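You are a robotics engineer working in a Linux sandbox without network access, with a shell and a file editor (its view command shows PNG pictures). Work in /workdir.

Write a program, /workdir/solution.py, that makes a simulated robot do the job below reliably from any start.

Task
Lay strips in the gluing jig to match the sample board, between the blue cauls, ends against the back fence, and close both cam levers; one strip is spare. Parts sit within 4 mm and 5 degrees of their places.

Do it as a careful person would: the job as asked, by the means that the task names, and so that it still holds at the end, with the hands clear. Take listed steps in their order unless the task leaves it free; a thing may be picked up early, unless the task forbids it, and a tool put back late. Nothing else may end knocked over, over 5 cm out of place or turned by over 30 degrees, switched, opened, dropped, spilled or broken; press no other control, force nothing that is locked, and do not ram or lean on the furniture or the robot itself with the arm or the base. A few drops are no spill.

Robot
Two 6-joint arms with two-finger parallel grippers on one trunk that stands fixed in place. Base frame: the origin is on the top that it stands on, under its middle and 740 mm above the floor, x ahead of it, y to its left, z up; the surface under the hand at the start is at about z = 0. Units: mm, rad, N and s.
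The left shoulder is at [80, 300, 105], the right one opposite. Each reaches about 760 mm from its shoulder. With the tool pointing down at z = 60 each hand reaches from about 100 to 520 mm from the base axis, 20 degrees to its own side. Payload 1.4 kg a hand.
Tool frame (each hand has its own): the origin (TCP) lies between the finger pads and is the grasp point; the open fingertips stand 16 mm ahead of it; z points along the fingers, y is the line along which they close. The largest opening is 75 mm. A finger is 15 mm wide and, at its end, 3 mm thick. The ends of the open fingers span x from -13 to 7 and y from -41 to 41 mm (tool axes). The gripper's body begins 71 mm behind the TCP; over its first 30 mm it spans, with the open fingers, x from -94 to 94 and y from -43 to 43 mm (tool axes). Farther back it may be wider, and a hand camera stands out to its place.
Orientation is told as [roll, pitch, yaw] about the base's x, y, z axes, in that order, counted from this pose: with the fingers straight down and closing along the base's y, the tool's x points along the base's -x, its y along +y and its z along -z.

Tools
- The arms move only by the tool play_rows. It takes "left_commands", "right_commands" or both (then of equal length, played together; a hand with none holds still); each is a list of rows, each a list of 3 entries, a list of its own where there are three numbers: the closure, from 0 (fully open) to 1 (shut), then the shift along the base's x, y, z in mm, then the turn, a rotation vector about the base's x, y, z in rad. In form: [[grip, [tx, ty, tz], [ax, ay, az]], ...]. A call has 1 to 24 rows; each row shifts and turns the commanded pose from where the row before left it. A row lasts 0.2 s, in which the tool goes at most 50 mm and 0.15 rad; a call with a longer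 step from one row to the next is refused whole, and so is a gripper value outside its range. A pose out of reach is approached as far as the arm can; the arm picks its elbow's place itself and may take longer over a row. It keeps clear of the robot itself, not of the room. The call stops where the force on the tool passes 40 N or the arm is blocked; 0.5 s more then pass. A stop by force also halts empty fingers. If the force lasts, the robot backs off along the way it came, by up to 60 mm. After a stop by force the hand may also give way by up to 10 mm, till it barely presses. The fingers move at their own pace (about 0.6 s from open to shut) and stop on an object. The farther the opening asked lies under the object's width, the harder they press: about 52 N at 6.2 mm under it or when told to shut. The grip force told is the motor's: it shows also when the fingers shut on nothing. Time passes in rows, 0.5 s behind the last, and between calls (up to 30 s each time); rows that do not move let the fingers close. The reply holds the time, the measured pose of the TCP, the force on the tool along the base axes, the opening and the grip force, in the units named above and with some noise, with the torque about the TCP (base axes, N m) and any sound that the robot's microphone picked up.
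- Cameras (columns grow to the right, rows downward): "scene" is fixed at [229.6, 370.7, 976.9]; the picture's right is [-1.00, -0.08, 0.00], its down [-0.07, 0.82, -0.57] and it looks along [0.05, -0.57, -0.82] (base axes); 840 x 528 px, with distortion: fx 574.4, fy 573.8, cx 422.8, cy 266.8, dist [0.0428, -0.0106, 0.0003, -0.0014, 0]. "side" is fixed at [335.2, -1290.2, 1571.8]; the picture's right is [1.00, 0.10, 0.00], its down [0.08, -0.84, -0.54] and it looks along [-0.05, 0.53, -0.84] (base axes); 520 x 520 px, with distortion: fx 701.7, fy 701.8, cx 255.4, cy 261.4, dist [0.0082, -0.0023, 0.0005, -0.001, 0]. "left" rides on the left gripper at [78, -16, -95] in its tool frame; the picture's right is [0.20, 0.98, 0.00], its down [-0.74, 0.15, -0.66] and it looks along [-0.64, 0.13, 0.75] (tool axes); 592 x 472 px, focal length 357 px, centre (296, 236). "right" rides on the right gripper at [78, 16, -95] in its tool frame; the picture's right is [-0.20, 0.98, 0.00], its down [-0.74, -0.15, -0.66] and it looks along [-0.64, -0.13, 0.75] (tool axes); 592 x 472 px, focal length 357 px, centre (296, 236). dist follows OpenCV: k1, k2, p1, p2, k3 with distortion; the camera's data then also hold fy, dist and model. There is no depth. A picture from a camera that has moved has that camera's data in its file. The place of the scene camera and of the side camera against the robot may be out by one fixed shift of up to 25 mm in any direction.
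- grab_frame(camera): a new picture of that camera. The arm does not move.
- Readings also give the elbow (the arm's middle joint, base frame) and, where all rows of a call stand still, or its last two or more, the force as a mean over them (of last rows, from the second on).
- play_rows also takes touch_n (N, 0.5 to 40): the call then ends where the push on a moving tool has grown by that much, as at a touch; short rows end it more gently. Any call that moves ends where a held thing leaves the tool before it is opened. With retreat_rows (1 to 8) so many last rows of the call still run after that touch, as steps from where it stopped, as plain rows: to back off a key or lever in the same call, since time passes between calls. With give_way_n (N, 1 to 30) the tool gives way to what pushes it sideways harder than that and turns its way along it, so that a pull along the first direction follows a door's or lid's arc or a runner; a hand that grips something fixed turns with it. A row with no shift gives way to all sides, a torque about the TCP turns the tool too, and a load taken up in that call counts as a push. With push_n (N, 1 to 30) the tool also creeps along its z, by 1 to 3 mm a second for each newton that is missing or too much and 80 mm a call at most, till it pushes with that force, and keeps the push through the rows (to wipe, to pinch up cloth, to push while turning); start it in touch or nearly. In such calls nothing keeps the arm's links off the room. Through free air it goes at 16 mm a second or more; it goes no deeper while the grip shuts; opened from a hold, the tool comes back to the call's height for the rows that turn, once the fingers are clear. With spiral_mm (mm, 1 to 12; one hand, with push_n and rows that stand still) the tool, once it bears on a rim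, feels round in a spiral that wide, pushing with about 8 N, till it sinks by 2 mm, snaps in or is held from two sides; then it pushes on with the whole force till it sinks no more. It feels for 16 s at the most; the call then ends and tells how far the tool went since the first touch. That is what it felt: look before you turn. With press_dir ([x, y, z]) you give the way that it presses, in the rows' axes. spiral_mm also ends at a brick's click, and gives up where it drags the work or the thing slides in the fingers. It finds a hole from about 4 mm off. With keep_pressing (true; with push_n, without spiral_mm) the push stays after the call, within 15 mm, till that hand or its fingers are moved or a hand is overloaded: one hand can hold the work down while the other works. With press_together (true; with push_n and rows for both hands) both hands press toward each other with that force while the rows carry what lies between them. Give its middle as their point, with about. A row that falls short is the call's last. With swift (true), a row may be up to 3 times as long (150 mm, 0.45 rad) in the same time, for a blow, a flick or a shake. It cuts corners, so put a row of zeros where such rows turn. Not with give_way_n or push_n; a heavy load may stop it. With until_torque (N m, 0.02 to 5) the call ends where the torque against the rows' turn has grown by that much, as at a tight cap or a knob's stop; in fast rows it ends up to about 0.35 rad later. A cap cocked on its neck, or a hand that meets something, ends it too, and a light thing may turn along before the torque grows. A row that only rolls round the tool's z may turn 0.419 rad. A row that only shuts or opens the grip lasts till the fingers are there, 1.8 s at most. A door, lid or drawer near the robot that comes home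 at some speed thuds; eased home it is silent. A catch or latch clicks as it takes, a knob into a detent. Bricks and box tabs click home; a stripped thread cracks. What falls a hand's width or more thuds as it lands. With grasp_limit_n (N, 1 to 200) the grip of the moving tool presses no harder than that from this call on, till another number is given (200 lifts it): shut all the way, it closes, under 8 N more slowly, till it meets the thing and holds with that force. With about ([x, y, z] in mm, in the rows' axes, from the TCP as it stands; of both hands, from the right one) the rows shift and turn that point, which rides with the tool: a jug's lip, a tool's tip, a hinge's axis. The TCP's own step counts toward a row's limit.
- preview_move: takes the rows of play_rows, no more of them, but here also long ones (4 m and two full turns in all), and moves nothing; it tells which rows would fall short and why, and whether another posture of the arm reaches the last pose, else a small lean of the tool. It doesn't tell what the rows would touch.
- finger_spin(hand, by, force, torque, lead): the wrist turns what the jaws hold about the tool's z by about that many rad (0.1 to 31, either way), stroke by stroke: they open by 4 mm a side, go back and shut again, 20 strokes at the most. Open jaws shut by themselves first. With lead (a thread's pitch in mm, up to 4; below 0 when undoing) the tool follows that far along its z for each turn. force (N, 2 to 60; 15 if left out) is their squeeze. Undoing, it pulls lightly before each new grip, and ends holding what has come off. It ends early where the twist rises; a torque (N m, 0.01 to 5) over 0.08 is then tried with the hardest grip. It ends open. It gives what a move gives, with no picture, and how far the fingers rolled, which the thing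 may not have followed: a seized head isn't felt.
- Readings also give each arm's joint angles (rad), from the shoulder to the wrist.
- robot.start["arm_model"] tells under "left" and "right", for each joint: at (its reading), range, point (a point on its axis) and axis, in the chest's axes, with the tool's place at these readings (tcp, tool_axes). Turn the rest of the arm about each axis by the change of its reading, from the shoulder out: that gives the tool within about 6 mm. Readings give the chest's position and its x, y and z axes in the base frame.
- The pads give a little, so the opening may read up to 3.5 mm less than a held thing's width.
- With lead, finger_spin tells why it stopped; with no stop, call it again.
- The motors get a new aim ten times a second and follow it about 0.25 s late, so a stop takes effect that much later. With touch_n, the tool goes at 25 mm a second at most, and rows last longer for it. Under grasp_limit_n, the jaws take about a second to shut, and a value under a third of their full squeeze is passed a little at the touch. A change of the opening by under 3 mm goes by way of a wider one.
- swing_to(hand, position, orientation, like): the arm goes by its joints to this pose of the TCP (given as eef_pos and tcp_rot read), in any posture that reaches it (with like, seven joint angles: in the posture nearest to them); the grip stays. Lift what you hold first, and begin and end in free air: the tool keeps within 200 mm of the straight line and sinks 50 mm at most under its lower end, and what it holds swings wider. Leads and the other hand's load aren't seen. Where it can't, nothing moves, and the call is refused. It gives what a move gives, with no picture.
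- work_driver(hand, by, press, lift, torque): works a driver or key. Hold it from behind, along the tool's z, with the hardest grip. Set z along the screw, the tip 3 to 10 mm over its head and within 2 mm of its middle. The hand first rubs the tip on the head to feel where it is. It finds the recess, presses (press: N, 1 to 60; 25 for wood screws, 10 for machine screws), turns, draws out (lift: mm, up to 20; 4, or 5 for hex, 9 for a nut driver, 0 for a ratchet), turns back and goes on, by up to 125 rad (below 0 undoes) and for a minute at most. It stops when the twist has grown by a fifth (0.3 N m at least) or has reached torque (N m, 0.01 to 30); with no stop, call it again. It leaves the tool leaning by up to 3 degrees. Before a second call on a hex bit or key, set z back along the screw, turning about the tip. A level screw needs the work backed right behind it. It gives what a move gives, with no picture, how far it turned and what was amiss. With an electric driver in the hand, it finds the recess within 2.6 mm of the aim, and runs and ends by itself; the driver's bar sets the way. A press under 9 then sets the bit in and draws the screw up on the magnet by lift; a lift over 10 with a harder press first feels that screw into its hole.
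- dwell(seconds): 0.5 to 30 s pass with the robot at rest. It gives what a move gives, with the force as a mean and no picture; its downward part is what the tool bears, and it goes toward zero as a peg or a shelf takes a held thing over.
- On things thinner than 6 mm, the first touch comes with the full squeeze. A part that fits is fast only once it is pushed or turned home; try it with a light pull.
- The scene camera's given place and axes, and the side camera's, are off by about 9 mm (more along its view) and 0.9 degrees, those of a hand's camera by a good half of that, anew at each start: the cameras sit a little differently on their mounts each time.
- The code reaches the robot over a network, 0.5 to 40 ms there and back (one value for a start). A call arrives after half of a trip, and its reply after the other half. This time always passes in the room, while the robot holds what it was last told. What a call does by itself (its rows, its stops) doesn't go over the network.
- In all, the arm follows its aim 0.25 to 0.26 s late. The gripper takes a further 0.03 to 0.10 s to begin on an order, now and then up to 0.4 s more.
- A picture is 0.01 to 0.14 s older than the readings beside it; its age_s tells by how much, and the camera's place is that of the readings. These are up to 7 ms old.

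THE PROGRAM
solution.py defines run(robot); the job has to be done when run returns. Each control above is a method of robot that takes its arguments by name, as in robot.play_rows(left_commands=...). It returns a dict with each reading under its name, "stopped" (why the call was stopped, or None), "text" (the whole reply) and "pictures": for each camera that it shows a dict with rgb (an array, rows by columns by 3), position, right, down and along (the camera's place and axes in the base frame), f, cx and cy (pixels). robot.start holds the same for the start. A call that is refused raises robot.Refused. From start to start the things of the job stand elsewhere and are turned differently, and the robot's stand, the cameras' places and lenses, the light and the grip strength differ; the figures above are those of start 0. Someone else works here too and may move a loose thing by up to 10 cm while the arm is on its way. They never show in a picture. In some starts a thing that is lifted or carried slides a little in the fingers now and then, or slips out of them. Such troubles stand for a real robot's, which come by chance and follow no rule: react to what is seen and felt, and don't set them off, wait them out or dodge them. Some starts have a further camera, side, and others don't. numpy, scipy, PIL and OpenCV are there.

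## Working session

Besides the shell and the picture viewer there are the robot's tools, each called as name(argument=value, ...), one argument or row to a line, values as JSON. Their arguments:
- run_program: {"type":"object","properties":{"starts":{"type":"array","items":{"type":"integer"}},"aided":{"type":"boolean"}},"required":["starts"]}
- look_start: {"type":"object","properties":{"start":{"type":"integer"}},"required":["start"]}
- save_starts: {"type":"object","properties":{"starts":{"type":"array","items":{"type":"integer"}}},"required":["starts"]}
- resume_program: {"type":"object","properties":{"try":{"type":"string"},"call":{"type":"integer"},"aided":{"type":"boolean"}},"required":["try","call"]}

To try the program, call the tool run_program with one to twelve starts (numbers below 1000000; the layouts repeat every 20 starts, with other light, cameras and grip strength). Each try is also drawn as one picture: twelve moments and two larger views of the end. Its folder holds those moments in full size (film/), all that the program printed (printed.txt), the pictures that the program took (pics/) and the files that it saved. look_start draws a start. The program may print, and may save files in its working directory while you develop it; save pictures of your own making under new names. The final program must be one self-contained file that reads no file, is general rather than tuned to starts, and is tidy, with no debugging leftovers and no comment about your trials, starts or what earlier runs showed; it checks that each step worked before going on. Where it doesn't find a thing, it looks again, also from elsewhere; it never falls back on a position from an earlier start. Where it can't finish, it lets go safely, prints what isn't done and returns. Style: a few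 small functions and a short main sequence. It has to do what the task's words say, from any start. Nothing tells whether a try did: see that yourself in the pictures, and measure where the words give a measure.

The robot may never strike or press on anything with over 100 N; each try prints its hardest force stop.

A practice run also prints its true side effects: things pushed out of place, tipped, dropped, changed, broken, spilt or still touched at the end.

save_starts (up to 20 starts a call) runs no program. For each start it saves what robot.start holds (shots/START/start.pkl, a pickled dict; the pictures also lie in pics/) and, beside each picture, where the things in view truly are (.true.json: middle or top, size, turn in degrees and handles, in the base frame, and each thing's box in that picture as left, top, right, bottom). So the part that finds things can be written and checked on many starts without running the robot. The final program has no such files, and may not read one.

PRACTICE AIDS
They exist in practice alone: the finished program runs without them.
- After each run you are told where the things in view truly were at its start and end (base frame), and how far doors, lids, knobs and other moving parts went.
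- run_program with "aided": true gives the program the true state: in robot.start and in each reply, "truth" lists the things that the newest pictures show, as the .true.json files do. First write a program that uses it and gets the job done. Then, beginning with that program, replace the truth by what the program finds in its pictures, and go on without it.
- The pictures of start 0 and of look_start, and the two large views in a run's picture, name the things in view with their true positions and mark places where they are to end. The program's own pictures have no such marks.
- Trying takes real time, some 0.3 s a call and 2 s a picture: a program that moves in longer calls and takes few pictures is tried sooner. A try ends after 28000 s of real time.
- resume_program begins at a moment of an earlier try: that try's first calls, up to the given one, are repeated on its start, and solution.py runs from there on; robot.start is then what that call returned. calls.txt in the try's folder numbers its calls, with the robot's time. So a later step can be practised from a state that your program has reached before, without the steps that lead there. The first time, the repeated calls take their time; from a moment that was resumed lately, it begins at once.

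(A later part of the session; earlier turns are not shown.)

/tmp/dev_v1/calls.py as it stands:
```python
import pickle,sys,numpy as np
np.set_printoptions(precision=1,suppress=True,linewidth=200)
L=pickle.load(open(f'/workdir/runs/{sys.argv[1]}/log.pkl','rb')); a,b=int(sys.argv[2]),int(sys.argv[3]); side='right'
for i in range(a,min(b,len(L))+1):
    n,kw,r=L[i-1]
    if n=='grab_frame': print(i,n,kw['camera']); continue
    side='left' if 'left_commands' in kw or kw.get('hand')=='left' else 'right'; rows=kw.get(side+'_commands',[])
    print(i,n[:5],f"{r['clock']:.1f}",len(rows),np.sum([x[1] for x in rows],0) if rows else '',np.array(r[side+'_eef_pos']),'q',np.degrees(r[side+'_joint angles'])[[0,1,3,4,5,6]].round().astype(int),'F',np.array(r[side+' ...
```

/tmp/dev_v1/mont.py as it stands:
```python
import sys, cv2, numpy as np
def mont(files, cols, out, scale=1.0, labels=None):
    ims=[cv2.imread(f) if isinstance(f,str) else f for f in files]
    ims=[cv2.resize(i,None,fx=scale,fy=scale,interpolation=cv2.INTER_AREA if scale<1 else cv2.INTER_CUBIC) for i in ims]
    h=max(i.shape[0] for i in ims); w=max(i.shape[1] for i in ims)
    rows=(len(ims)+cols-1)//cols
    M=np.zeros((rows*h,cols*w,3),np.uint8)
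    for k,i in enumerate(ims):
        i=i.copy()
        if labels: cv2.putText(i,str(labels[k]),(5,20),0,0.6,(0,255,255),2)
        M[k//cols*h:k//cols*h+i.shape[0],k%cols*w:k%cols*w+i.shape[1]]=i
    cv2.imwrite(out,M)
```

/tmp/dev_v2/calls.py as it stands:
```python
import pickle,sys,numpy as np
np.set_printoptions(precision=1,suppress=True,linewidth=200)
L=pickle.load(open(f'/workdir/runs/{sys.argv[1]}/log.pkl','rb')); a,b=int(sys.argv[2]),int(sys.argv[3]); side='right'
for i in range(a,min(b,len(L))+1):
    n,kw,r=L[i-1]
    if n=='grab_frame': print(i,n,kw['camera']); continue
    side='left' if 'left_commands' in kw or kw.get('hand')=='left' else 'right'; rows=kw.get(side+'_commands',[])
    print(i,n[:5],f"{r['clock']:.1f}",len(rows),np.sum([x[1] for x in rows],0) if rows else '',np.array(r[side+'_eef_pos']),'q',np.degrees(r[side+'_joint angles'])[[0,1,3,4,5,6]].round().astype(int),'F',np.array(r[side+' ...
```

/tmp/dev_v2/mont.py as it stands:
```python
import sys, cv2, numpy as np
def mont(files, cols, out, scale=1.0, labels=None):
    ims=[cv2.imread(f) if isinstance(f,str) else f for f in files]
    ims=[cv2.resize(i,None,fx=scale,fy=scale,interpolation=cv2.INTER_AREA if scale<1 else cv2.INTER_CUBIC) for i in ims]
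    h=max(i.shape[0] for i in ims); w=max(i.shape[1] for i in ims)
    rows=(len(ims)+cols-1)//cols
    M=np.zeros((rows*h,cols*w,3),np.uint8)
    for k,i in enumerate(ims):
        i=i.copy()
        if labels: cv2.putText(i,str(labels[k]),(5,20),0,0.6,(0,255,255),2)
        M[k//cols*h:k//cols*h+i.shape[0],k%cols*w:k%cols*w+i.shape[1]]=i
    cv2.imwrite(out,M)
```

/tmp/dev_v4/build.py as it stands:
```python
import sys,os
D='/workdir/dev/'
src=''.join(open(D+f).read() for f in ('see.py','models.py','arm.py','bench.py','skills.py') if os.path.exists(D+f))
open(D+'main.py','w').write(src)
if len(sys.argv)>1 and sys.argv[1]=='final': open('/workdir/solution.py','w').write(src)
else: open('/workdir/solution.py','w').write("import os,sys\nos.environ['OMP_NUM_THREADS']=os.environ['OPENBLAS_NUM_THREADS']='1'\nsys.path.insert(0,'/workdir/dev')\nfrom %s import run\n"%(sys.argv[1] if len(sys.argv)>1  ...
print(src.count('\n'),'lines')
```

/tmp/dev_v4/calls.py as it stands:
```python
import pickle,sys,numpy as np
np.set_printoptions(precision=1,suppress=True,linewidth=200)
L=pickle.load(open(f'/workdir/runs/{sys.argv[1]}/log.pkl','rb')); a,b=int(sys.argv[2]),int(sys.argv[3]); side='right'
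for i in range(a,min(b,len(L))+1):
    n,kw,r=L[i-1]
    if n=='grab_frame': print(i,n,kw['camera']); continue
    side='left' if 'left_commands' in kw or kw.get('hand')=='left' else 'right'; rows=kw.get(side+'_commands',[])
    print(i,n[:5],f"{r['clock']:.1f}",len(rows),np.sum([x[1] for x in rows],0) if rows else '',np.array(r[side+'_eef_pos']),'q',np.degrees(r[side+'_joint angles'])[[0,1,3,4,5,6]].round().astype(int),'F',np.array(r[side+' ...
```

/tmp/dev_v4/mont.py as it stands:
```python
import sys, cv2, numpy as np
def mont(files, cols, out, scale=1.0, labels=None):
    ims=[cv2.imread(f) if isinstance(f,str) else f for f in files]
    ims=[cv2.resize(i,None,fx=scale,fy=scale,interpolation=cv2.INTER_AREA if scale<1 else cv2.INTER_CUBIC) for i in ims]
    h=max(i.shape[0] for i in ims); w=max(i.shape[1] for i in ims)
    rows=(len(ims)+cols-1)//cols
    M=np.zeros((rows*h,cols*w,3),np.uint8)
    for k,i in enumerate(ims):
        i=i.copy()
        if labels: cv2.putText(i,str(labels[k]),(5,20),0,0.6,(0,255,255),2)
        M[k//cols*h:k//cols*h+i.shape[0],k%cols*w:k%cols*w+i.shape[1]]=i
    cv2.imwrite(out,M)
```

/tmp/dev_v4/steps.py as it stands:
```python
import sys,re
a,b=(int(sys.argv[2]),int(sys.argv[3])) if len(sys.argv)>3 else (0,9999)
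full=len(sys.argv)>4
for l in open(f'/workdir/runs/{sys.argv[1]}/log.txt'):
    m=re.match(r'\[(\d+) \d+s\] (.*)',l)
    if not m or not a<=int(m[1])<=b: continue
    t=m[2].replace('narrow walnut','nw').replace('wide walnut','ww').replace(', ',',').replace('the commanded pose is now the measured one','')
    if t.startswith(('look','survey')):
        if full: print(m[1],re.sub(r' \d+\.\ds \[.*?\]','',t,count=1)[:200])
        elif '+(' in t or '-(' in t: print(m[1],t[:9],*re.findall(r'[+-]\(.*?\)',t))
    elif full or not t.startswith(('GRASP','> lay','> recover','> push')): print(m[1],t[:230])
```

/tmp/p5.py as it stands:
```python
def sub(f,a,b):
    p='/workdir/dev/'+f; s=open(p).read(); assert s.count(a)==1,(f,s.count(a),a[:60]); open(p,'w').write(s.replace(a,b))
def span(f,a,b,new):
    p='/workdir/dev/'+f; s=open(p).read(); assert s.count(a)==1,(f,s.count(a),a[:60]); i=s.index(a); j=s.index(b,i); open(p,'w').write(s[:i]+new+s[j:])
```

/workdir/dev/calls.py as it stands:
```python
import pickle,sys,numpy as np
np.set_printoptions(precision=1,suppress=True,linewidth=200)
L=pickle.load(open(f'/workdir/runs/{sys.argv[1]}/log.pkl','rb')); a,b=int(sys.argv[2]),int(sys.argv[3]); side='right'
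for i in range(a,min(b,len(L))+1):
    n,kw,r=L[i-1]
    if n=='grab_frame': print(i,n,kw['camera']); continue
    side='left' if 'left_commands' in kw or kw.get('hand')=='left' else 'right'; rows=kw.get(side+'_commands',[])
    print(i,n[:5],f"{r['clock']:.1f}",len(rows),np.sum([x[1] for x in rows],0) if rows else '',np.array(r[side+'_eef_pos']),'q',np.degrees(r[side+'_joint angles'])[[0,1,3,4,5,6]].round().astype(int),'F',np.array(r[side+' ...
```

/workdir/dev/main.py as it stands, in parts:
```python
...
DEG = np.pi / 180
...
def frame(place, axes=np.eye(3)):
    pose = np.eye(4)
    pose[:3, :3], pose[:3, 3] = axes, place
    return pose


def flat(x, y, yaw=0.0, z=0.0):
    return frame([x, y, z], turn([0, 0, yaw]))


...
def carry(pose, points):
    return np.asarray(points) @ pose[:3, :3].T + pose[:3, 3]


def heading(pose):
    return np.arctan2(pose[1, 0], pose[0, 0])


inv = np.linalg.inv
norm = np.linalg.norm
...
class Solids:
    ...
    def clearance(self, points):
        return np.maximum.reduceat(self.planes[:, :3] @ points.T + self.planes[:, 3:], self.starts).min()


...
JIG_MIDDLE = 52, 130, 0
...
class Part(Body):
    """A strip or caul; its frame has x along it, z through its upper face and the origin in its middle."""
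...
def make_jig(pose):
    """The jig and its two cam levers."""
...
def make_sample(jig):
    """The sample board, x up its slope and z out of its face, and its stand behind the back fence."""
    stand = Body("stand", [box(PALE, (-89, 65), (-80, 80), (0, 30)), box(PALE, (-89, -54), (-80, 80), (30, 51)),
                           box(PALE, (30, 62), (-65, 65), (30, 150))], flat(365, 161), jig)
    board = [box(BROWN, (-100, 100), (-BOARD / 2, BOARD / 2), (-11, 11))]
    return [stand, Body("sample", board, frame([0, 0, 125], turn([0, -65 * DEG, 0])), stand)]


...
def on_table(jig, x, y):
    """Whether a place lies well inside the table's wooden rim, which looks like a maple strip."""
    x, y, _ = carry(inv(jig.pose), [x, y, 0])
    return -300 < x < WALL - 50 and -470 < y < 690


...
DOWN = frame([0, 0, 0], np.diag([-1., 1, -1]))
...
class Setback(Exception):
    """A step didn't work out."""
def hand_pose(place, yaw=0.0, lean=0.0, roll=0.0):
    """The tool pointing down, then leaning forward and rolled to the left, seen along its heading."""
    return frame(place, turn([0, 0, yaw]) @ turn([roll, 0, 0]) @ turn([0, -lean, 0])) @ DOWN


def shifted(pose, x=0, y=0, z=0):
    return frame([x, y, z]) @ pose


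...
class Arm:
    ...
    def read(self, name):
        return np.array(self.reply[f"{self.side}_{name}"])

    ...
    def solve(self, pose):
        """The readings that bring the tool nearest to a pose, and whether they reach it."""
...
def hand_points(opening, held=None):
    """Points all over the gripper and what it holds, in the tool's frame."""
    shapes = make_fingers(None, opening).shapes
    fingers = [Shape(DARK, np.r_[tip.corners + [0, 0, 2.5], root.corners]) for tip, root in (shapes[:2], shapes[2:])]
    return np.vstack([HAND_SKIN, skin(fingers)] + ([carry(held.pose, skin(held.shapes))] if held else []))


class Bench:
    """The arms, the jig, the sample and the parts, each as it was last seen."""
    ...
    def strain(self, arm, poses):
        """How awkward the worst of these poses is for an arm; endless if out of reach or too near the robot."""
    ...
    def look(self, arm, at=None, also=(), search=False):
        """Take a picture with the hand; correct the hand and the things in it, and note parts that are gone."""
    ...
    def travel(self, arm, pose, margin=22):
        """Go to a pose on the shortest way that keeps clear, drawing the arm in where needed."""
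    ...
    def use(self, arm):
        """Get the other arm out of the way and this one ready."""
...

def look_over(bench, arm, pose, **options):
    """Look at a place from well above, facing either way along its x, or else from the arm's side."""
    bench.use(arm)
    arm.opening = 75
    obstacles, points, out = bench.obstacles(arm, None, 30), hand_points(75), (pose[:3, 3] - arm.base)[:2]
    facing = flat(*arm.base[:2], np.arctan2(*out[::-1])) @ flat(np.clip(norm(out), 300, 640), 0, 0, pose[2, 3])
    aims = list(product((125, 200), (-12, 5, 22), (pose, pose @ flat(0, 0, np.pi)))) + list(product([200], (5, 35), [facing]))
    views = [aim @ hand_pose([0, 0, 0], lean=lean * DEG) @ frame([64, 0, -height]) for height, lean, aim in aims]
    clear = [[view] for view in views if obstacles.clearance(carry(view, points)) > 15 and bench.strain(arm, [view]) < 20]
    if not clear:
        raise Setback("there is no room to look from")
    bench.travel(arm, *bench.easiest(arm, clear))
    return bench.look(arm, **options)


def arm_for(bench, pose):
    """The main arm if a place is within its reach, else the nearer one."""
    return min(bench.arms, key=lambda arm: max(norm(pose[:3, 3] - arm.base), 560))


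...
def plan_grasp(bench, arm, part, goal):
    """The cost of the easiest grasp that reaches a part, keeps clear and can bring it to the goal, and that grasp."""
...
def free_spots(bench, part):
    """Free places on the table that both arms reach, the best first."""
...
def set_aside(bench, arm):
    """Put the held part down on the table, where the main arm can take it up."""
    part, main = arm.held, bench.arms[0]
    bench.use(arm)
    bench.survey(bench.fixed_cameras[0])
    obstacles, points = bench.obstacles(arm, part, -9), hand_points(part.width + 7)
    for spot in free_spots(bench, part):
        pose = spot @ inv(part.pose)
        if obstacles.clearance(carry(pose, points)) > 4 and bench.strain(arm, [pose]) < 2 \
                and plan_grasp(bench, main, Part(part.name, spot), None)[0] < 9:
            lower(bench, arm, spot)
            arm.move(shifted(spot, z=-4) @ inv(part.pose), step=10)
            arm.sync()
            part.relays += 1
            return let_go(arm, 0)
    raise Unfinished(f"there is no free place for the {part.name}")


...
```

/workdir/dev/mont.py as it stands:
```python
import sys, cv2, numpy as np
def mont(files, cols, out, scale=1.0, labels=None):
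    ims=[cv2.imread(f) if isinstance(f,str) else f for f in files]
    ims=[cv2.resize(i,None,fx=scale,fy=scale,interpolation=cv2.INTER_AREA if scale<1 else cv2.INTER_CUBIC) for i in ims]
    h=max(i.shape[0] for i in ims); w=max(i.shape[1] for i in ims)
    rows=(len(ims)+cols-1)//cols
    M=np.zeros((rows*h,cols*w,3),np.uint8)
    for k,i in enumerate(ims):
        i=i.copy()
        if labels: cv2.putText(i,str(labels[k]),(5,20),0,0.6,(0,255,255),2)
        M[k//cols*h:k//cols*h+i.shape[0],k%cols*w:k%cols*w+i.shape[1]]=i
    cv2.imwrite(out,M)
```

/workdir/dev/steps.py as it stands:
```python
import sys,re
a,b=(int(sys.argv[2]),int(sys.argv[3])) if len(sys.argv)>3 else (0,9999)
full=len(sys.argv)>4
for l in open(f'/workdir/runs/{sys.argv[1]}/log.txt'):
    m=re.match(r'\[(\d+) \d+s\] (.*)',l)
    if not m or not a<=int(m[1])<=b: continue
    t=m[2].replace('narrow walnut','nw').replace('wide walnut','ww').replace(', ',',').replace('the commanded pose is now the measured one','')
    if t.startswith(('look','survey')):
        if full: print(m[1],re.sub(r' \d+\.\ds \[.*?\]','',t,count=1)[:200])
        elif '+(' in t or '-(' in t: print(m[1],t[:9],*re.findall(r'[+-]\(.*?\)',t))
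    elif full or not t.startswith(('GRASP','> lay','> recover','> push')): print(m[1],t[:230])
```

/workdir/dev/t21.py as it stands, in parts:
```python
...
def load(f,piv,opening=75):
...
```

```bash
cd /workdir/dev; cp -r /workdir/dev /tmp/dev_v5; cat /tmp/p5.py; cat > /tmp/e1.py <<'E'
exec(open('/tmp/p5.py').read())
span('skills.py','def look_over(','def arm_for(','''VIEWS = sorted((min(yaw % 180, -yaw % 180) / 9 + (height - 125) / 50 + abs(lean + 4) / 25 + aside / 12,
                yaw * DEG, lean * DEG, height, aside)
               for yaw in range(0, 360, 30) for lean in (-12, 5, 22, 35) for height in (125, 200) for aside in (0, 60, 140))


def look_over(bench, arm, pose, **options):
    """Look at a place from well above, as nearly along its x and as squarely as the arm can."""
    bench.use(arm)
    arm.opening, best = 75, (np.inf, None)
    obstacles, points, out = bench.obstacles(arm, None, 30), hand_points(75), (pose[:3, 3] - arm.base)[:2]
    for cost, yaw, lean, height, aside in VIEWS:
        aim = shifted(pose, *out / norm(out) * aside * np.sign(400 - norm(out)))
        view = aim @ hand_pose([0, 0, 0], yaw, lean) @ frame([64, 0, -height])
        if cost < best[0] and obstacles.clearance(carry(view, points)) > 15:
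            best = min(best, (cost + bench.strain(arm, [view]), view), key=lambda plan: plan[0])
    if best[1] is None:
        raise Setback("there is no room to look from")
    bench.travel(arm, best[1])
    return bench.look(arm, **options)


''')
sub('skills.py','''    obstacles, points = bench.obstacles(arm, part, -9), hand_points(part.width + 7)
    for spot in free_spots(bench, part):
        pose = spot @ inv(part.pose)
        if obstacles.clearance(carry(pose, points)) > 4 and bench.strain(arm, [pose]) < 2 \\
                and plan_grasp(bench, main, Part(part.name, spot), None)[0] < 9:
''','''    obstacles, points = bench.obstacles(arm, part, -30), hand_points(part.width + 7)
    for bearable, spot in product((2, 20), free_spots(bench, part)):
        pose = spot @ inv(part.pose)
        if obstacles.clearance(carry(pose, points)) > 4 and bench.strain(arm, [pose]) < bearable \\
                and plan_grasp(bench, main, Part(part.name, spot), None)[0] < 7 + bearable:
''')
E
python3 /tmp/e1.py; python3 build.py drops
cat > t27.py <<'E'
import pickle,time,sys
import main as M
from main import *
np.set_printoptions(precision=0,suppress=True,linewidth=170)
class R: pass
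r=R(); r.start=pickle.load(open('/workdir/shots/6/start.pkl','rb'))
Bench.use=lambda s,a:setattr(s,'working',a)
Bench.travel=lambda s,a,p:setattr(s,'went',p)
Bench.look=lambda s,a,**k:None
def px(a,v,p):
    c=carry(inv(v@a.camera.pose),p); return 357*c[:2]/c[2]+[296,236]
PIV=((288,-416),(288,-366),(288,-316),(288,-266),(238,-366),(188,-416),(288,134),(238,184))
def mk(piv):
    b=Bench(r); b.jig,*b.levers=make_jig(flat(*piv)); b.sample=make_sample(b.jig)
    if piv[1]<0: b.arms.reverse()
    for a in b.arms: a.pose=(lambda a,f:lambda j=None,e=None: f(a.solve(flat(*a.base[:2],35*DEG*np.sign(a.base[1]))@hand_pose([200,0,175]))[0]) if j is None else f(j,e))(a,a.pose)
    return b
for piv in PIV:
    b=mk(piv); a=b.arms[0]
    for l in b.levers:
        p=b.jig.pose@frame(l.pose[:3,3])@flat(-25,-25,0,50); t=time.time(); look_over(b,a,p); v=b.went
        print(piv,int(l.pose[0,3]),v[:3,3],'yaw %.0f'%(heading(v@DOWN)/DEG),'z %.2f'%v[2,2],'strain %.1f'%b.strain(a,[v]),px(a,v,p[:3,3]),'%.1fs'%(time.time()-t))
if len(sys.argv)>1:
  for piv in PIV[1],PIV[4],PIV[6]:
    b=mk(piv); bad=[];worst=0;n=0
    for x,y,yaw in product(range(40,760,90),range(-820,821,90),(0,90)):
        if not on_table(b.jig,x,y) or norm(np.array([x,y,0])-carry(b.jig.pose,JIG_MIDDLE))>600: continue
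        p=flat(x,y,yaw*DEG,15); a=arm_for(b,p); t=time.time(); n+=1
        try: look_over(b,a,p)
        except Setback: bad.append((x,y,yaw,'none')); continue
        worst=max(worst,time.time()-t); q=px(a,b.went,p[:3,3]); s=b.strain(a,[b.went])
        if not(40<q[0]<550 and 20<q[1]<390) or s>8: bad.append((x,y,yaw,q.round().tolist(),round(s)))
    print(piv,n,'%.1fs'%worst,bad)
E
time python3 t27.py grid
```

```text
def sub(f,a,b):
    p='/workdir/dev/'+f; s=open(p).read(); assert s.count(a)==1,(f,s.count(a),a[:60]); open(p,'w').write(s.replace(a,b))
def span(f,a,b,new):
    p='/workdir/dev/'+f; s=open(p).read(); assert s.count(a)==1,(f,s.count(a),a[:60]); i=s.index(a); j=s.index(b,i); open(p,'w').write(s[:i]+new+s[j:])
1735 lines
(288, -416) 0 [ 188. -441.  169.] yaw 0 z -1.00 strain 0.0 [313. 184.] 0.1s
(288, -416) 110 [ 298. -441.  169.] yaw 0 z -1.00 strain 0.0 [313. 184.] 0.1s
(288, -366) 0 [ 188. -391.  169.] yaw 0 z -1.00 strain 0.0 [313. 184.] 0.1s
(288, -366) 110 [ 298. -391.  169.] yaw 0 z -1.00 strain 0.0 [313. 184.] 0.1s
(288, -316) 0 [ 171. -394.  142.] yaw 30 z -0.93 strain 0.0 [313. 184.] 0.4s
(288, -316) 110 [ 298. -341.  169.] yaw 0 z -1.00 strain 0.0 [313. 184.] 0.1s
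(288, -266) 0 [ 248. -288.  169.] yaw 0 z -1.00 strain 0.0 [292. 108.] 0.5s
(288, -266) 110 [ 298. -291.  169.] yaw 0 z -1.00 strain 0.0 [313. 184.] 0.1s
(238, -366) 0 [ 190. -422.  169.] yaw 0 z -1.00 strain 0.0 [349. 110.] 0.4s
(238, -366) 110 [ 248. -391.  169.] yaw 0 z -1.00 strain 0.0 [313. 184.] 0.1s
(188, -416) 0 [ 124. -489.  169.] yaw 0 z -1.00 strain 0.0 [379. 128.] 0.5s
(188, -416) 110 [ 198. -441.  169.] yaw 0 z -1.00 strain 0.0 [313. 184.] 0.1s
(288, 134) 0 [188. 109. 169.] yaw 0 z -1.00 strain 0.0 [279. 184.] 0.1s
(288, 134) 110 [298. 109. 169.] yaw 0 z -1.00 strain 0.0 [279. 184.] 0.1s
(238, 184) 0 [107. 159. 142.] yaw 0 z -0.93 strain 0.0 [279. 184.] 0.1s
(238, 184) 110 [248. 159. 169.] yaw 0 z -1.00 strain 0.0 [279. 184.] 0.1s
(288, -366) 198 1.7s [(40, -370, 90, [481.0, -4.0], 0)]
(238, -366) 194 1.8s [(40, -370, 90, [481.0, -4.0], 0)]
(288, 134) 200 2.2s [(40, 350, 90, [96.0, 16.0], 0)]
real	2m49.404s
user	2m49.054s
sys	0m0.236s
```

run_program(
  starts=[267,271,275,262,268,274],
  aided=true,
)

```text
start 267: the program ran to its end; ended at 1066 s after 537 calls; force stops 0; side effects: none; picture: runs/029_start267/film.png
truly, at the start (base frame, mm): blue caul middle [220.0, 68.0, 20.0], turned -17.0 degrees; wide walnut strip middle [226.0, -602.0, 11.0], turned -2.0 degrees; narrow maple strip middle [294.0, 110.0, 11.0], turned 4.0 degrees; narrow padauk strip middle [325.0, -552.0, 11.0], turned 3.0 degrees; narrow maple strip middle [554.0, 10.0, 11.0], turned -149.0 degrees; wide cherry strip middle [107.0, 69.0, 11.0], turned 14.0 degrees; narrow maple strip middle [106.0, -575.0, 11.0], turned -9.0 degrees; narrow padauk strip middle [409.0, 91.0, 11.0], turned 0.0 degrees; narrow maple strip middle [545.0, -438.0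, 11.0], turned 149.0 degrees; wide walnut strip middle [341.0, 80.0, 11.0], turned 0.0 degrees; blue caul middle [415.0, -559.0, 20.0], turned 2.0 degrees; narrow walnut strip middle [285.0, -575.0, 11.0], turned 1.0 degrees; near cam lever middle [229.0, -380.0, 31.0], turned to 0.0 degrees (shut 0.0, open 100.0); far cam lever middle [339.0, -380.0, 31.0], turned to 0.0 degrees (shut 0.0, open 100.0)
truly, at the end (base frame, mm): blue caul middle [290.0, -100.0, 32.0], turned -90.0 degrees; wide walnut strip middle [290.0, -285.0, 23.0], turned -90.0 degrees; narrow maple strip middle [290.0, -148.0, 23.0], turned -90.0 degrees; narrow padauk strip middle [290.0, -164.0, 23.0], turned 90.0 degrees; narrow maple strip middle [289.0, -262.0, 23.0], turned 90.0 degrees; wide cherry strip middle [290.0, -205.0, 23.0], turned -90.0 degrees; narrow maple strip middle [290.0, -180.0, 23.0], turned 90.0 degrees; narrow padauk strip middle [290.0, -246.0, 23.0], turned 90.0 degrees; narrow maple strip middle [289.0, -230.0, 23.0], turned -90.0 degrees; wide walnut strip middle [290.0, -125.0, 23.0], turned -90.0 degrees; blue caul middle [290.0, -310.0, 32.0], turned 90.0 degrees; near cam lever middle [225.0, -354.0, 31.0], turned to 100.0 degrees (shut 0.0, open 100.0); far cam lever middle [335.0, -354.0, 31.0], turned to 100.0 degrees (shut 0.0, open 100.0); narrow walnut strip middle [285.0, -575.0, 11.0], turned 1.0 degrees; striped sample board middle [603.0, -205.0, 125.0], turned -90.0 degrees
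truly, parts that move: near cam lever turns from 0 (shut) to 100 (open) degrees: 0 at the start, 0 to 100 on the way, 100 at the end; far cam lever turns from 0 (shut) to 100 (open) degrees: 0 at the start, 0 to 100 on the way, 100 at the end
setback: staged drop / setback: staged drop / setback: staged drop / setback: staged drop / done
535 calls 1066s real 1714s
VERDICT OK 0,0 0,0 0,0 0,0 0,0 0,0 -1,0 0,0 -1,0 0,0 0,0 [100, 100]

start 271: the program ran to its end; ended at 1036 s after 527 calls; force stops 0; side effects: none; picture: runs/029_start271/film.png
truly, at the start (base frame, mm): blue caul middle [242.0, 77.0, 20.0], turned 0.0 degrees; wide walnut strip middle [232.0, -577.0, 11.0], turned 6.0 degrees; narrow maple strip middle [285.0, 75.0, 11.0], turned 1.0 degrees; narrow padauk strip middle [327.0, -560.0, 11.0], turned 1.0 degrees; narrow maple strip middle [486.0, 110.0, 11.0], turned 11.0 degrees; wide cherry strip middle [151.0, 102.0, 11.0], turned 20.0 degrees; narrow maple strip middle [65.0, -512.0, 11.0], turned 38.0 degrees; narrow padauk strip middle [406.0, 116.0, 11.0], turned 5.0 degrees; narrow maple strip middle [568.0, -443.0, 11.0], turned 2.0 degrees; wide walnut strip middle [334.0, 57.0, 11.0], turned 4.0 degrees; blue caul middle [395.0, -598.0, 20.0], turned 11.0 degrees; narrow walnut strip middle [285.0, -575.0, 11.0], turned 1.0 degrees; near cam lever middle [229.0, -380.0, 31.0], turned to 0.0 degrees (shut 0.0, open 100.0); far cam lever middle [339.0, -380.0, 31.0], turned to 0.0 degrees (shut 0.0, open 100.0)
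truly, at the end (base frame, mm): blue caul middle [290.0, -100.0, 32.0], turned -90.0 degrees; wide walnut strip middle [289.0, -285.0, 23.0], turned 90.0 degrees; narrow maple strip middle [290.0, -148.0, 23.0], turned -90.0 degrees; narrow padauk strip middle [290.0, -164.0, 23.0], turned 90.0 degrees; narrow maple strip middle [289.0, -262.0, 23.0], turned -90.0 degrees; wide cherry strip middle [290.0, -205.0, 23.0], turned -90.0 degrees; narrow maple strip middle [290.0, -180.0, 23.0], turned 90.0 degrees; narrow padauk strip middle [290.0, -246.0, 23.0], turned -90.0 degrees; narrow maple strip middle [290.0, -230.0, 23.0], turned -90.0 degrees; wide walnut strip middle [290.0, -125.0, 23.0], turned -90.0 degrees; blue caul middle [290.0, -310.0, 32.0], turned 90.0 degrees; near cam lever middle [225.0, -354.0, 31.0], turned to 100.0 degrees (shut 0.0, open 100.0); far cam lever middle [335.0, -354.0, 31.0], turned to 100.0 degrees (shut 0.0, open 100.0); narrow walnut strip middle [285.0, -575.0, 11.0], turned 1.0 degrees; striped sample board middle [603.0, -205.0, 125.0], turned -90.0 degrees
truly, parts that move: near cam lever turns from 0 (shut) to 100 (open) degrees: 0 at the start, 0 to 100 on the way, 100 at the end; far cam lever turns from 0 (shut) to 100 (open) degrees: 0 at the start, 0 to 100 on the way, 100 at the end
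setback: staged drop / setback: staged drop / setback: staged drop / setback: staged drop / done
525 calls 1036s real 1667s
VERDICT OK 0,0 0,0 0,0 0,0 0,0 0,0 0,0 0,0 -1,0 -1,0 0,0 [100, 100]

start 275: the program ran to its end; ended at 1036 s after 522 calls; force stops 0; side effects: none; picture: runs/029_start275/film.png
truly, at the start (base frame, mm): blue caul middle [242.0, 117.0, 20.0], turned -3.0 degrees; wide walnut strip middle [237.0, -566.0, 11.0], turned 4.0 degrees; narrow maple strip middle [310.0, 79.0, 11.0], turned 0.0 degrees; narrow padauk strip middle [338.0, -591.0, 11.0], turned 7.0 degrees; narrow maple strip middle [460.0, 45.0, 11.0], turned 175.0 degrees; wide cherry strip middle [138.0, 57.0, 11.0], turned 5.0 degrees; narrow maple strip middle [165.0, -583.0, 11.0], turned -11.0 degrees; narrow padauk strip middle [395.0, 75.0, 11.0], turned 2.0 degrees; narrow maple strip middle [486.0, -505.0, 11.0], turned 156.0 degrees; wide walnut strip middle [352.0, 119.0, 11.0], turned -1.0 degrees; blue caul middle [395.0, -575.0, 20.0], turned 2.0 degrees; far cam lever middle [339.0, -380.0, 31.0], turned to 0.0 degrees (shut 0.0, open 100.0); near cam lever middle [229.0, -380.0, 31.0], turned to 0.0 degrees (shut 0.0, open 100.0); striped sample board middle [603.0, -205.0, 125.0], turned -90.0 degrees; narrow walnut strip middle [285.0, -575.0, 11.0], turned 1.0 degrees
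truly, at the end (base frame, mm): blue caul middle [290.0, -100.0, 32.0], turned -90.0 degrees; wide walnut strip middle [290.0, -125.0, 23.0], turned 90.0 degrees; narrow maple strip middle [290.0, -230.0, 23.0], turned -90.0 degrees; narrow padauk strip middle [290.0, -164.0, 23.0], turned 90.0 degrees; narrow maple strip middle [290.0, -262.0, 23.0], turned 90.0 degrees; wide cherry strip middle [290.0, -205.0, 23.0], turned -90.0 degrees; narrow maple strip middle [289.0, -180.0, 23.0], turned 90.0 degrees; narrow padauk strip middle [290.0, -246.0, 23.0], turned -90.0 degrees; narrow maple strip middle [290.0, -148.0, 23.0], turned 90.0 degrees; wide walnut strip middle [290.0, -285.0, 23.0], turned -90.0 degrees; blue caul middle [290.0, -310.0, 32.0], turned 90.0 degrees; near cam lever middle [225.0, -354.0, 31.0], turned to 100.0 degrees (shut 0.0, open 100.0); far cam lever middle [335.0, -354.0, 31.0], turned to 100.0 degrees (shut 0.0, open 100.0); narrow walnut strip middle [283.0, -576.0, 11.0], turned 3.0 degrees; striped sample board middle [603.0, -205.0, 125.0], turned -90.0 degrees
truly, parts that move: far cam lever turns from 0 (shut) to 100 (open) degrees: 0 at the start, 0 to 100 on the way, 100 at the end; near cam lever turns from 0 (shut) to 100 (open) degrees: 0 at the start, 0 to 100 on the way, 100 at the end
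setback: staged drop / setback: staged drop / setback: the right arm: stopped in row 1 (right hand): the held thing left the tool; the commanded pose is now the measured one / setback: staged drop / setback: staged drop / done
520 calls 1036s real 1698s
VERDICT OK 0,0 0,0 0,0 0,0 -1,0 0,0 0,0 0,0 0,0 0,0 0,0 [100, 100]

start 262: the program ran to its end; ended at 1227 s after 603 calls; force stops 0; side effects: none; picture: runs/029_start262/film.png
truly, at the start (base frame, mm): blue caul middle [257.0, 196.0, 20.0], turned -4.0 degrees; wide walnut strip middle [272.0, -460.0, 11.0], turned -2.0 degrees; narrow maple strip middle [310.0, 213.0, 11.0], turned -7.0 degrees; narrow padauk strip middle [384.0, -501.0, 11.0], turned 7.0 degrees; narrow maple strip middle [572.0, 262.0, 11.0], turned -163.0 degrees; wide cherry strip middle [167.0, 63.0, 11.0], turned -9.0 degrees; narrow maple strip middle [166.0, -447.0, 11.0], turned -31.0 degrees; narrow padauk strip middle [439.0, 172.0, 11.0], turned 0.0 degrees; narrow maple strip middle [599.0, -331.0, 11.0], turned -6.0 degrees; wide walnut strip middle [387.0, 188.0, 11.0], turned 1.0 degrees; blue caul middle [451.0, -525.0, 20.0], turned -5.0 degrees; narrow walnut strip middle [335.0, -475.0, 11.0], turned 1.0 degrees; near cam lever middle [279.0, -280.0, 31.0], turned to 0.0 degrees (shut 0.0, open 100.0); far cam lever middle [389.0, -280.0, 31.0], turned to 0.0 degrees (shut 0.0, open 100.0)
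truly, at the end (base frame, mm): blue caul middle [340.0, -210.0, 32.0], turned -90.0 degrees; wide walnut strip middle [340.0, -25.0, 23.0], turned 90.0 degrees; narrow maple strip middle [340.0, -80.0, 23.0], turned 90.0 degrees; narrow padauk strip middle [340.0, -64.0, 23.0], turned 90.0 degrees; narrow maple strip middle [340.0, -162.0, 23.0], turned 90.0 degrees; wide cherry strip middle [340.0, -105.0, 23.0], turned -90.0 degrees; narrow maple strip middle [340.0, -48.0, 23.0], turned -90.0 degrees; narrow padauk strip middle [340.0, -146.0, 23.0], turned -90.0 degrees; narrow maple strip middle [340.0, -130.0, 23.0], turned -90.0 degrees; wide walnut strip middle [340.0, -185.0, 23.0], turned -90.0 degrees; blue caul middle [340.0, 0.0, 32.0], turned -90.0 degrees; narrow walnut strip middle [335.0, -475.0, 11.0], turned 1.0 degrees; near cam lever middle [275.0, -254.0, 31.0], turned to 100.0 degrees (shut 0.0, open 100.0); far cam lever middle [385.0, -254.0, 31.0], turned to 100.0 degrees (shut 0.0, open 100.0)
truly, parts that move: near cam lever turns from 0 (shut) to 100 (open) degrees: 0 at the start, 0 to 100 on the way, 100 at the end; far cam lever turns from 0 (shut) to 100 (open) degrees: 0 at the start, 0 to 100 on the way, 100 at the end
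setback: staged drop / setback: staged drop / setback: staged drop / setback: staged drop / setback: staged drop / done
601 calls 1227s real 1969s
VERDICT OK 0,0 0,0 0,0 0,0 0,0 0,0 0,0 0,0 0,0 0,0 0,0 [100, 100]

start 268: the program ran to its end; ended at 1454 s after 808 calls; force stops 0; side effects: none; picture: runs/029_start268/film.png
truly, at the start (base frame, mm): blue caul middle [186.0, 75.0, 20.0], turned -7.0 degrees; wide walnut strip middle [175.0, -652.0, 11.0], turned -3.0 degrees; narrow maple strip middle [248.0, 19.0, 11.0], turned -1.0 degrees; narrow padauk strip middle [304.0, -586.0, 11.0], turned 2.0 degrees; narrow maple strip middle [467.0, 11.0, 11.0], turned -3.0 degrees; wide cherry strip middle [110.0, 43.0, 11.0], turned 5.0 degrees; narrow maple strip middle [40.0, -544.0, 11.0], turned -10.0 degrees; narrow padauk strip middle [348.0, 30.0, 11.0], turned 2.0 degrees; narrow maple strip middle [444.0, -592.0, 11.0], turned 12.0 degrees; wide walnut strip middle [295.0, 14.0, 11.0], turned -4.0 degrees; blue caul middle [350.0, -616.0, 20.0], turned 1.0 degrees; striped sample board middle [553.0, -255.0, 125.0], turned -90.0 degrees; far cam lever middle [289.0, -430.0, 31.0], turned to 0.0 degrees (shut 0.0, open 100.0); near cam lever middle [179.0, -430.0, 31.0], turned to 0.0 degrees (shut 0.0, open 100.0); narrow walnut strip middle [235.0, -625.0, 11.0], turned 1.0 degrees
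truly, at the end (base frame, mm): blue caul middle [240.0, -150.0, 32.0], turned -90.0 degrees; wide walnut strip middle [240.0, -335.0, 23.0], turned -90.0 degrees; narrow maple strip middle [240.0, -198.0, 23.0], turned -90.0 degrees; narrow padauk strip middle [240.0, -296.0, 23.0], turned 90.0 degrees; narrow maple strip middle [239.0, -312.0, 23.0], turned -90.0 degrees; wide cherry strip middle [240.0, -255.0, 23.0], turned -90.0 degrees; narrow maple strip middle [240.0, -230.0, 23.0], turned 90.0 degrees; narrow padauk strip middle [240.0, -214.0, 23.0], turned -90.0 degrees; narrow maple strip middle [239.0, -280.0, 23.0], turned 90.0 degrees; wide walnut strip middle [238.0, -175.0, 23.0], turned -90.0 degrees; blue caul middle [240.0, -360.0, 32.0], turned 90.0 degrees; near cam lever middle [175.0, -404.0, 31.0], turned to 100.0 degrees (shut 0.0, open 100.0); far cam lever middle [285.0, -404.0, 31.0], turned to 100.0 degrees (shut 0.0, open 100.0); narrow walnut strip middle [235.0, -625.0, 11.0], turned 1.0 degrees; striped sample board middle [553.0, -255.0, 125.0], turned -90.0 degrees
truly, parts that move: far cam lever turns from 0 (shut) to 100 (open) degrees: 0 at the start, 0 to 100 on the way, 100 at the end; near cam lever turns from 0 (shut) to 100 (open) degrees: 0 at the start, 0 to 100 on the way, 100 at the end
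doesn't come down on the jig's bed / setback: the maple doesn't come down on the jig's bed / setback: the maple doesn't come down on the jig's bed / setback: the maple doesn't come down on the jig's bed / setback: the maple doesn't come down on the jig's bed / setback: the maple doesn't come down on the jig's bed / setback: the maple doesn't come down on the jig's bed / setback: staged drop / done
806 calls 1454s real 2366s
VERDICT OK 0,0 -2,0 0,0 0,0 0,0 0,0 -1,0 0,0 -1,0 0,0 0,0 [100, 100]

start 274: the program ran to its end; ended at 1124 s after 573 calls; force stops 0; side effects: none; picture: runs/029_start274/film.png
truly, at the start (base frame, mm): blue caul middle [239.0, 625.0, 20.0], turned 3.0 degrees; wide walnut strip middle [237.0, -50.0, 11.0], turned 2.0 degrees; narrow maple strip middle [285.0, 625.0, 11.0], turned 1.0 degrees; narrow padauk strip middle [361.0, -39.0, 11.0], turned -6.0 degrees; narrow maple strip middle [479.0, 573.0, 11.0], turned 179.0 degrees; wide cherry strip middle [65.0, 490.0, 11.0], turned -37.0 degrees; narrow maple strip middle [113.0, -24.0, 11.0], turned -3.0 degrees; narrow padauk strip middle [393.0, 603.0, 11.0], turned -1.0 degrees; narrow maple strip middle [407.0, -18.0, 11.0], turned -1.0 degrees; wide walnut strip middle [339.0, 615.0, 11.0], turned 4.0 degrees; blue caul middle [501.0, 38.0, 20.0], turned 4.0 degrees; far cam lever middle [339.0, 170.0, 31.0], turned to 0.0 degrees (shut 0.0, open 100.0); striped sample board middle [603.0, 345.0, 125.0], turned -90.0 degrees; near cam lever middle [229.0, 170.0, 31.0], turned to 0.0 degrees (shut 0.0, open 100.0); narrow walnut strip middle [285.0, -25.0, 11.0], turned 1.0 degrees
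truly, at the end (base frame, mm): blue caul middle [290.0, 450.0, 32.0], turned -90.0 degrees; wide walnut strip middle [290.0, 265.0, 23.0], turned 90.0 degrees; narrow maple strip middle [290.0, 402.0, 23.0], turned -90.0 degrees; narrow padauk strip middle [290.0, 304.0, 23.0], turned 90.0 degrees; narrow maple strip middle [290.0, 370.0, 23.0], turned 90.0 degrees; wide cherry strip middle [290.0, 345.0, 23.0], turned -90.0 degrees; narrow maple strip middle [289.0, 320.0, 23.0], turned 90.0 degrees; narrow padauk strip middle [290.0, 386.0, 23.0], turned -90.0 degrees; narrow maple strip middle [290.0, 288.0, 23.0], turned 90.0 degrees; wide walnut strip middle [289.0, 425.0, 23.0], turned -90.0 degrees; blue caul middle [290.0, 240.0, 32.0], turned 90.0 degrees; near cam lever middle [225.0, 196.0, 31.0], turned to 100.0 degrees (shut 0.0, open 100.0); far cam lever middle [335.0, 196.0, 31.0], turned to 100.0 degrees (shut 0.0, open 100.0); striped sample board middle [603.0, 345.0, 125.0], turned -90.0 degrees; narrow walnut strip middle [285.0, -25.0, 11.0], turned 1.0 degrees
truly, parts that move: far cam lever turns from 0 (shut) to 100 (open) degrees: 0 at the start, 0 to 100 on the way, 100 at the end; near cam lever turns from 0 (shut) to 100 (open) degrees: 0 at the start, 0 to 100 on the way, 100 at the end
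setback: staged drop / setback: staged drop / setback: staged drop / setback: staged drop / done
571 calls 1123s real 1817s
VERDICT OK 0,0 -1,0 0,0 0,0 0,0 0,0 -1,0 0,0 0,0 0,0 0,0 [100, 100]
```

```bash
cd /workdir/dev; python3 steps.py 029_start268 | cut -c1-150 | awk '{k=$0; sub(/^[0-9]+ /,"",k); if(k!=p) print; p=k}' | tail -50; grep -n "come down" /workdir/runs/029_start268/log.txt | cut -c1-30 | tr '\n' ' '
```

```text
16 SAMPLE 124 True
16 > pick right caul [190,75,20] 83
63 > pick right ww [299,11,11] 85
100 > pick right maple [251,16,11] 89
104 RELOC maple [-46. -56.   0.   0.   0.  -3.]
106 RELOC maple [15. -0.  0.  0.  0. -0.]
121 DROP maple [229.0,-220.0,40.0]
123 PRINT setback: staged drop
160 > pick right padauk [350,26,11] 92
195 > pick right maple [38,-544,11] 79
227 > pick right cherry [112,42,11] 94
242 DROP cherry [229.0,-275.0,54.0]
244 PRINT setback: staged drop
270 > pick right maple [441,-594,11] 102
310 > pick right padauk [301,-592,11] 92
347 > pick right maple [467,2,11] 86
358 DROP maple [467.0,-77.0,76.0]
360 PRINT setback: staged drop
361 > hunt 
363 STRAY 3.1s maple [466,-75,8] 58 side [-0.0,-0.0,1.0] seen 1 | *maple[1.2,0.0,0.0,-84.9] tilt90/90
365 STRAY 7.2s maple [467,-76,8] 59 side [-0.0,-0.0,1.0] seen 2 | *maple[0.2,0.6,0.0,-84.2] tilt90/90
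365 > pick left maple [467,-76,8] 59
385 > hand_over 
388 RELOC maple [-41.   0.   0.  -0.  -0.  -0.]
392 RELOC maple [41.  0.  1. -0. -0.  0.]
413 PRINT setback: the maple doesn't come down on the jig's bed
607 RELOC maple [-1. -0.  0.  0. -1.  0.]
608 PRINT setback: the maple doesn't come down on the jig's bed
631 RELOC maple [64.  0. -0.  0.  1.  0.]
647 RELOC maple [-41.   0.   0.   0.   0.  -0.]
647 > pick right maple [196,-314,23] -1
682 > pick right ww [170,-657,11] 86
696 DROP ww [258.0,-411.0,124.0]
698 PRINT setback: staged drop
699 > hunt 
701 LEVER True -84 159 0.32
701 STRAY 4.5s ww [253,-401,45] 143  [-0.22,-0.14,0.97] seen 1 | *ww[0.1,-1.0,-1.6,-1.3] tilt164/15 lev [4,0]
703 LEVER False -84 140 0.30
703 STRAY 10.9s ww [254,-402,44] 143  [-0.22,-0.16,0.96] seen 2 | *ww[0.9,-1.5,-2.9,-1.3] tilt164/16 lev [4,0]
703 > pick right ww [254,-402,44] 143
736 > pick right caul [348,-623,20] 90
771 > swing_step 
774 LEVER True -80 179 0.61
786 > swing_step 
789 LEVER True -83 160 0.68
800 > swing_step 
802 LEVER True -180 168 0.51
802 > swing_step 
804 LEVER True -180 125 0.66
804 PRINT done
145:[413 786s] PRINT setback:  150:[425 801s] PRINT setback:  155:[438 818s] PRINT setback:  160:[450 832s] PRINT setback:  165:[462 847s] PRINT setback:  170:[474 862s] PRINT setback:  175:[486 877s] PRINT setback:  180:[498 892s] PRINT setback:  185:[510 906s] PRINT setback:  190:[522 921s] PRINT setback:  195:[534 936s] PRINT setback:  200:[546 950s] PRINT setback:  205:[558 965s] PRINT setback:  210:[570 980s] PRINT setback:  215:[582 995s] PRINT setback:  220:[594 1011s] PRINT setback: 226:[608 1029s] PRINT setback: 231:[620 1044s] PRINT setback: 
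```

```bash
cd /workdir/dev; python3 steps.py 029_start268 385 440 f | cut -c1-190; python3 steps.py 029_start268 594 660 f | cut -c1-190; python3 calls.py 029_start268 402 416 | cut -c1-150
```

```text
385 look o076 [365.0,0.79] | *maple[0.8,0.1,-0.7,-0.3] tilt80/79
385 > hand_over 
388 RELOC maple [-41.   0.   0.  -0.  -0.  -0.]
388 look o077 [896.0,0.81] |  MISS maple[327,4,165]
390 look o078 [235.0,0.61] |  MISS maple[327,4,166]
392 RELOC maple [41.  0.  1. -0. -0.  0.]
392 look o079 [304.0,0.8] | *maple[-0.1,-9.6,10.6,-1.4] tilt46/41
394 look o080 [190.0,0.68] | *maple[-7.7,-7.0,10.1,-1.4] tilt46/41
394 GRASP back -60 lean -0 roll -0 open 15 j3 69 maple 0.64 fill 0.86
403 look o081 [140.0,0.82] | *maple[-17.3,-6.6,16.1,0.0] tilt45/37
403 > lay 
405 look o082 [1170.0,0.65] | *maple[-19.5,2.4,16.0,-0.5] tilt9/2
412 look o083 [1037.0,0.64] | *maple[-20.1,2.3,15.9,-0.3] tilt7/4
413 PRINT setback: the maple doesn't come down on the jig's bed
413 > recover 
415 > lay 
417 look o084 [1091.0,0.63] | *maple[-14.8,2.6,20.3,-0.8] tilt9/2
424 look o085 [983.0,0.71] | *maple[-9.9,1.1,9.2,0.1] tilt5/0
425 PRINT setback: the maple doesn't come down on the jig's bed
425 > recover 
427 > lay 
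429 look o086 [1176.0,0.69] | *maple[-9.5,1.0,12.2,-0.5] tilt8/3
437 look o087 [957.0,0.73] | *maple[-8.8,0.3,9.8,-0.3] tilt6/1
438 PRINT setback: the maple doesn't come down on the jig's bed
438 > recover 
440 > lay 
594 PRINT setback: the maple doesn't come down on the jig's bed
594 > recover 
596 > lay 
598 look o114 [1164.0,0.75] | *maple[-8.8,1.0,11.3,0.1] tilt5/1
607 RELOC maple [-1. -0.  0.  0. -1.  0.]
607 look o115 [1002.0,0.75] | *maple[-8.5,0.6,10.3,0.8] tilt5/0
608 PRINT setback: the maple doesn't come down on the jig's bed
608 > recover 
610 > lay 
612 look o116 [1148.0,0.74] | *maple[-8.5,0.1,11.8,-0.0] tilt5/0
619 look o117 [1001.0,0.75] | *maple[-7.7,0.7,9.0,0.3] tilt5/0
620 PRINT setback: the maple doesn't come down on the jig's bed
620 > recover 
622 > lay 
624 look o118 [1153.0,0.76] | *maple[-8.1,1.0,11.3,0.8] tilt5/1
631 RELOC maple [64.  0. -0.  0.  1.  0.]
631 look o119 [1022.0,0.75] | maple!=padauk[6.6,33.0,-1.0,0.0] tilt5/0
638 look o120 [1393.0,0.76] |  MISS maple[197,-327,23]
638 > push_sideways maple [ -0.  -16.2  -0.5]
647 RELOC maple [-41.   0.   0.   0.   0.  -0.]
647 look o121 [1353.0,0.75] | *maple[-1.4,0.4,0.0,-0.1]
647 > pick right maple [196,-314,23] -1
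649 look o122 [1491.0,0.71] | *maple[-0.8,0.2,0.0,0.1]
651 look o123 [1257.0,0.73] | *maple[-0.5,-0.1,0.0,0.1]
651 GRASP back -40 lean -0 roll 30 open 28 j3 127 maple 0.69 fill 0.88
659 look o124 [1281.0,0.72] | *maple[2.9,0.4,1.4,-1.0] tilt15/22
659 > lay 
402 play_ 767.9 15 [-103.1  354.8  -44.9] [226.3 415.2 177.6] q [-36 -10 101  83  89   2] F [2 1 2] 47.3 
403 grab_frame right
404 play_ 772.8 14 [ -90.2 -330.8  -86.8] [ 297.6 -332.9   80.9] q [ -9   3 111  65  86  -8] F [3 0 0] 15.2 
405 grab_frame right
406 play_ 776.0 2 [  5.9   0.9 -17.2] [ 298.2 -334.7   70.6] q [-10   5 112  64  86  -8] F [0 2 1] 15.2 
407 play_ 777.3 4 [ -0.2   0.3 -37.1] [ 295.8 -333.3   56.1] q [-10   6 115  61  85  -8] F [ 2  1 22] 15.1 
408 play_ 778.5 3 [-1.5  0.3 -5.9] [ 294.4 -333.    55.2] q [-10   6 115  61  85  -8] F [ 1  1 25] 15.2 
409 play_ 779.6 3 [-0.6 -3.2 -0.1] [ 294.2 -333.4   55.1] q [-10   6 115  61  85  -8] F [ 0  0 25] 15.2 
410 play_ 780.7 3 [0. 0. 0.] [ 294.8 -333.8   55.4] q [-10   6 115  61  85  -8] F [ 0  0 25] 15.2 
411 play_ 781.9 3 [0.5 3.  0. ] [ 295.5 -332.9   55.6] q [-10   6 115  61  85  -8] F [ 0  0 25] 15.2 
412 grab_frame right
413 play_ 785.5 8 [28.3  0.1 -2.8] [ 298.3 -332.5   56.2] q [ -9  13 108  68  86  -8] F [-4 -2 25] 15.2 
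414 play_ 786.9 4 [0. 0. 0.] [ 298.4 -332.6   56.2] q [ -9  13 108  68  86  -8] F [-4  0 24] 15.2 
415 play_ 788.6 6 [-18.4  -4.7  94. ] [ 304.5 -336.4  101.5] q [-9 12 98 78 86 -8] F [ 0  1 -1] 15.2 
416 play_ 789.9 3 [ -4.6   7.3 -35.2] [ 300.8 -333.9   73.8] q [ -9  10 107  69  86  -9] F [5 0 1] 15.2 
```

```bash
cd /workdir/dev; python3 -c "
from mont import mont
mont(['/workdir/runs/029_start268/o%03d.jpg'%k for k in (77,78,79,80,81,82,83,85,119)],3,'/workdir/view/a.png',1.0)"
```

```text
(no output)
```

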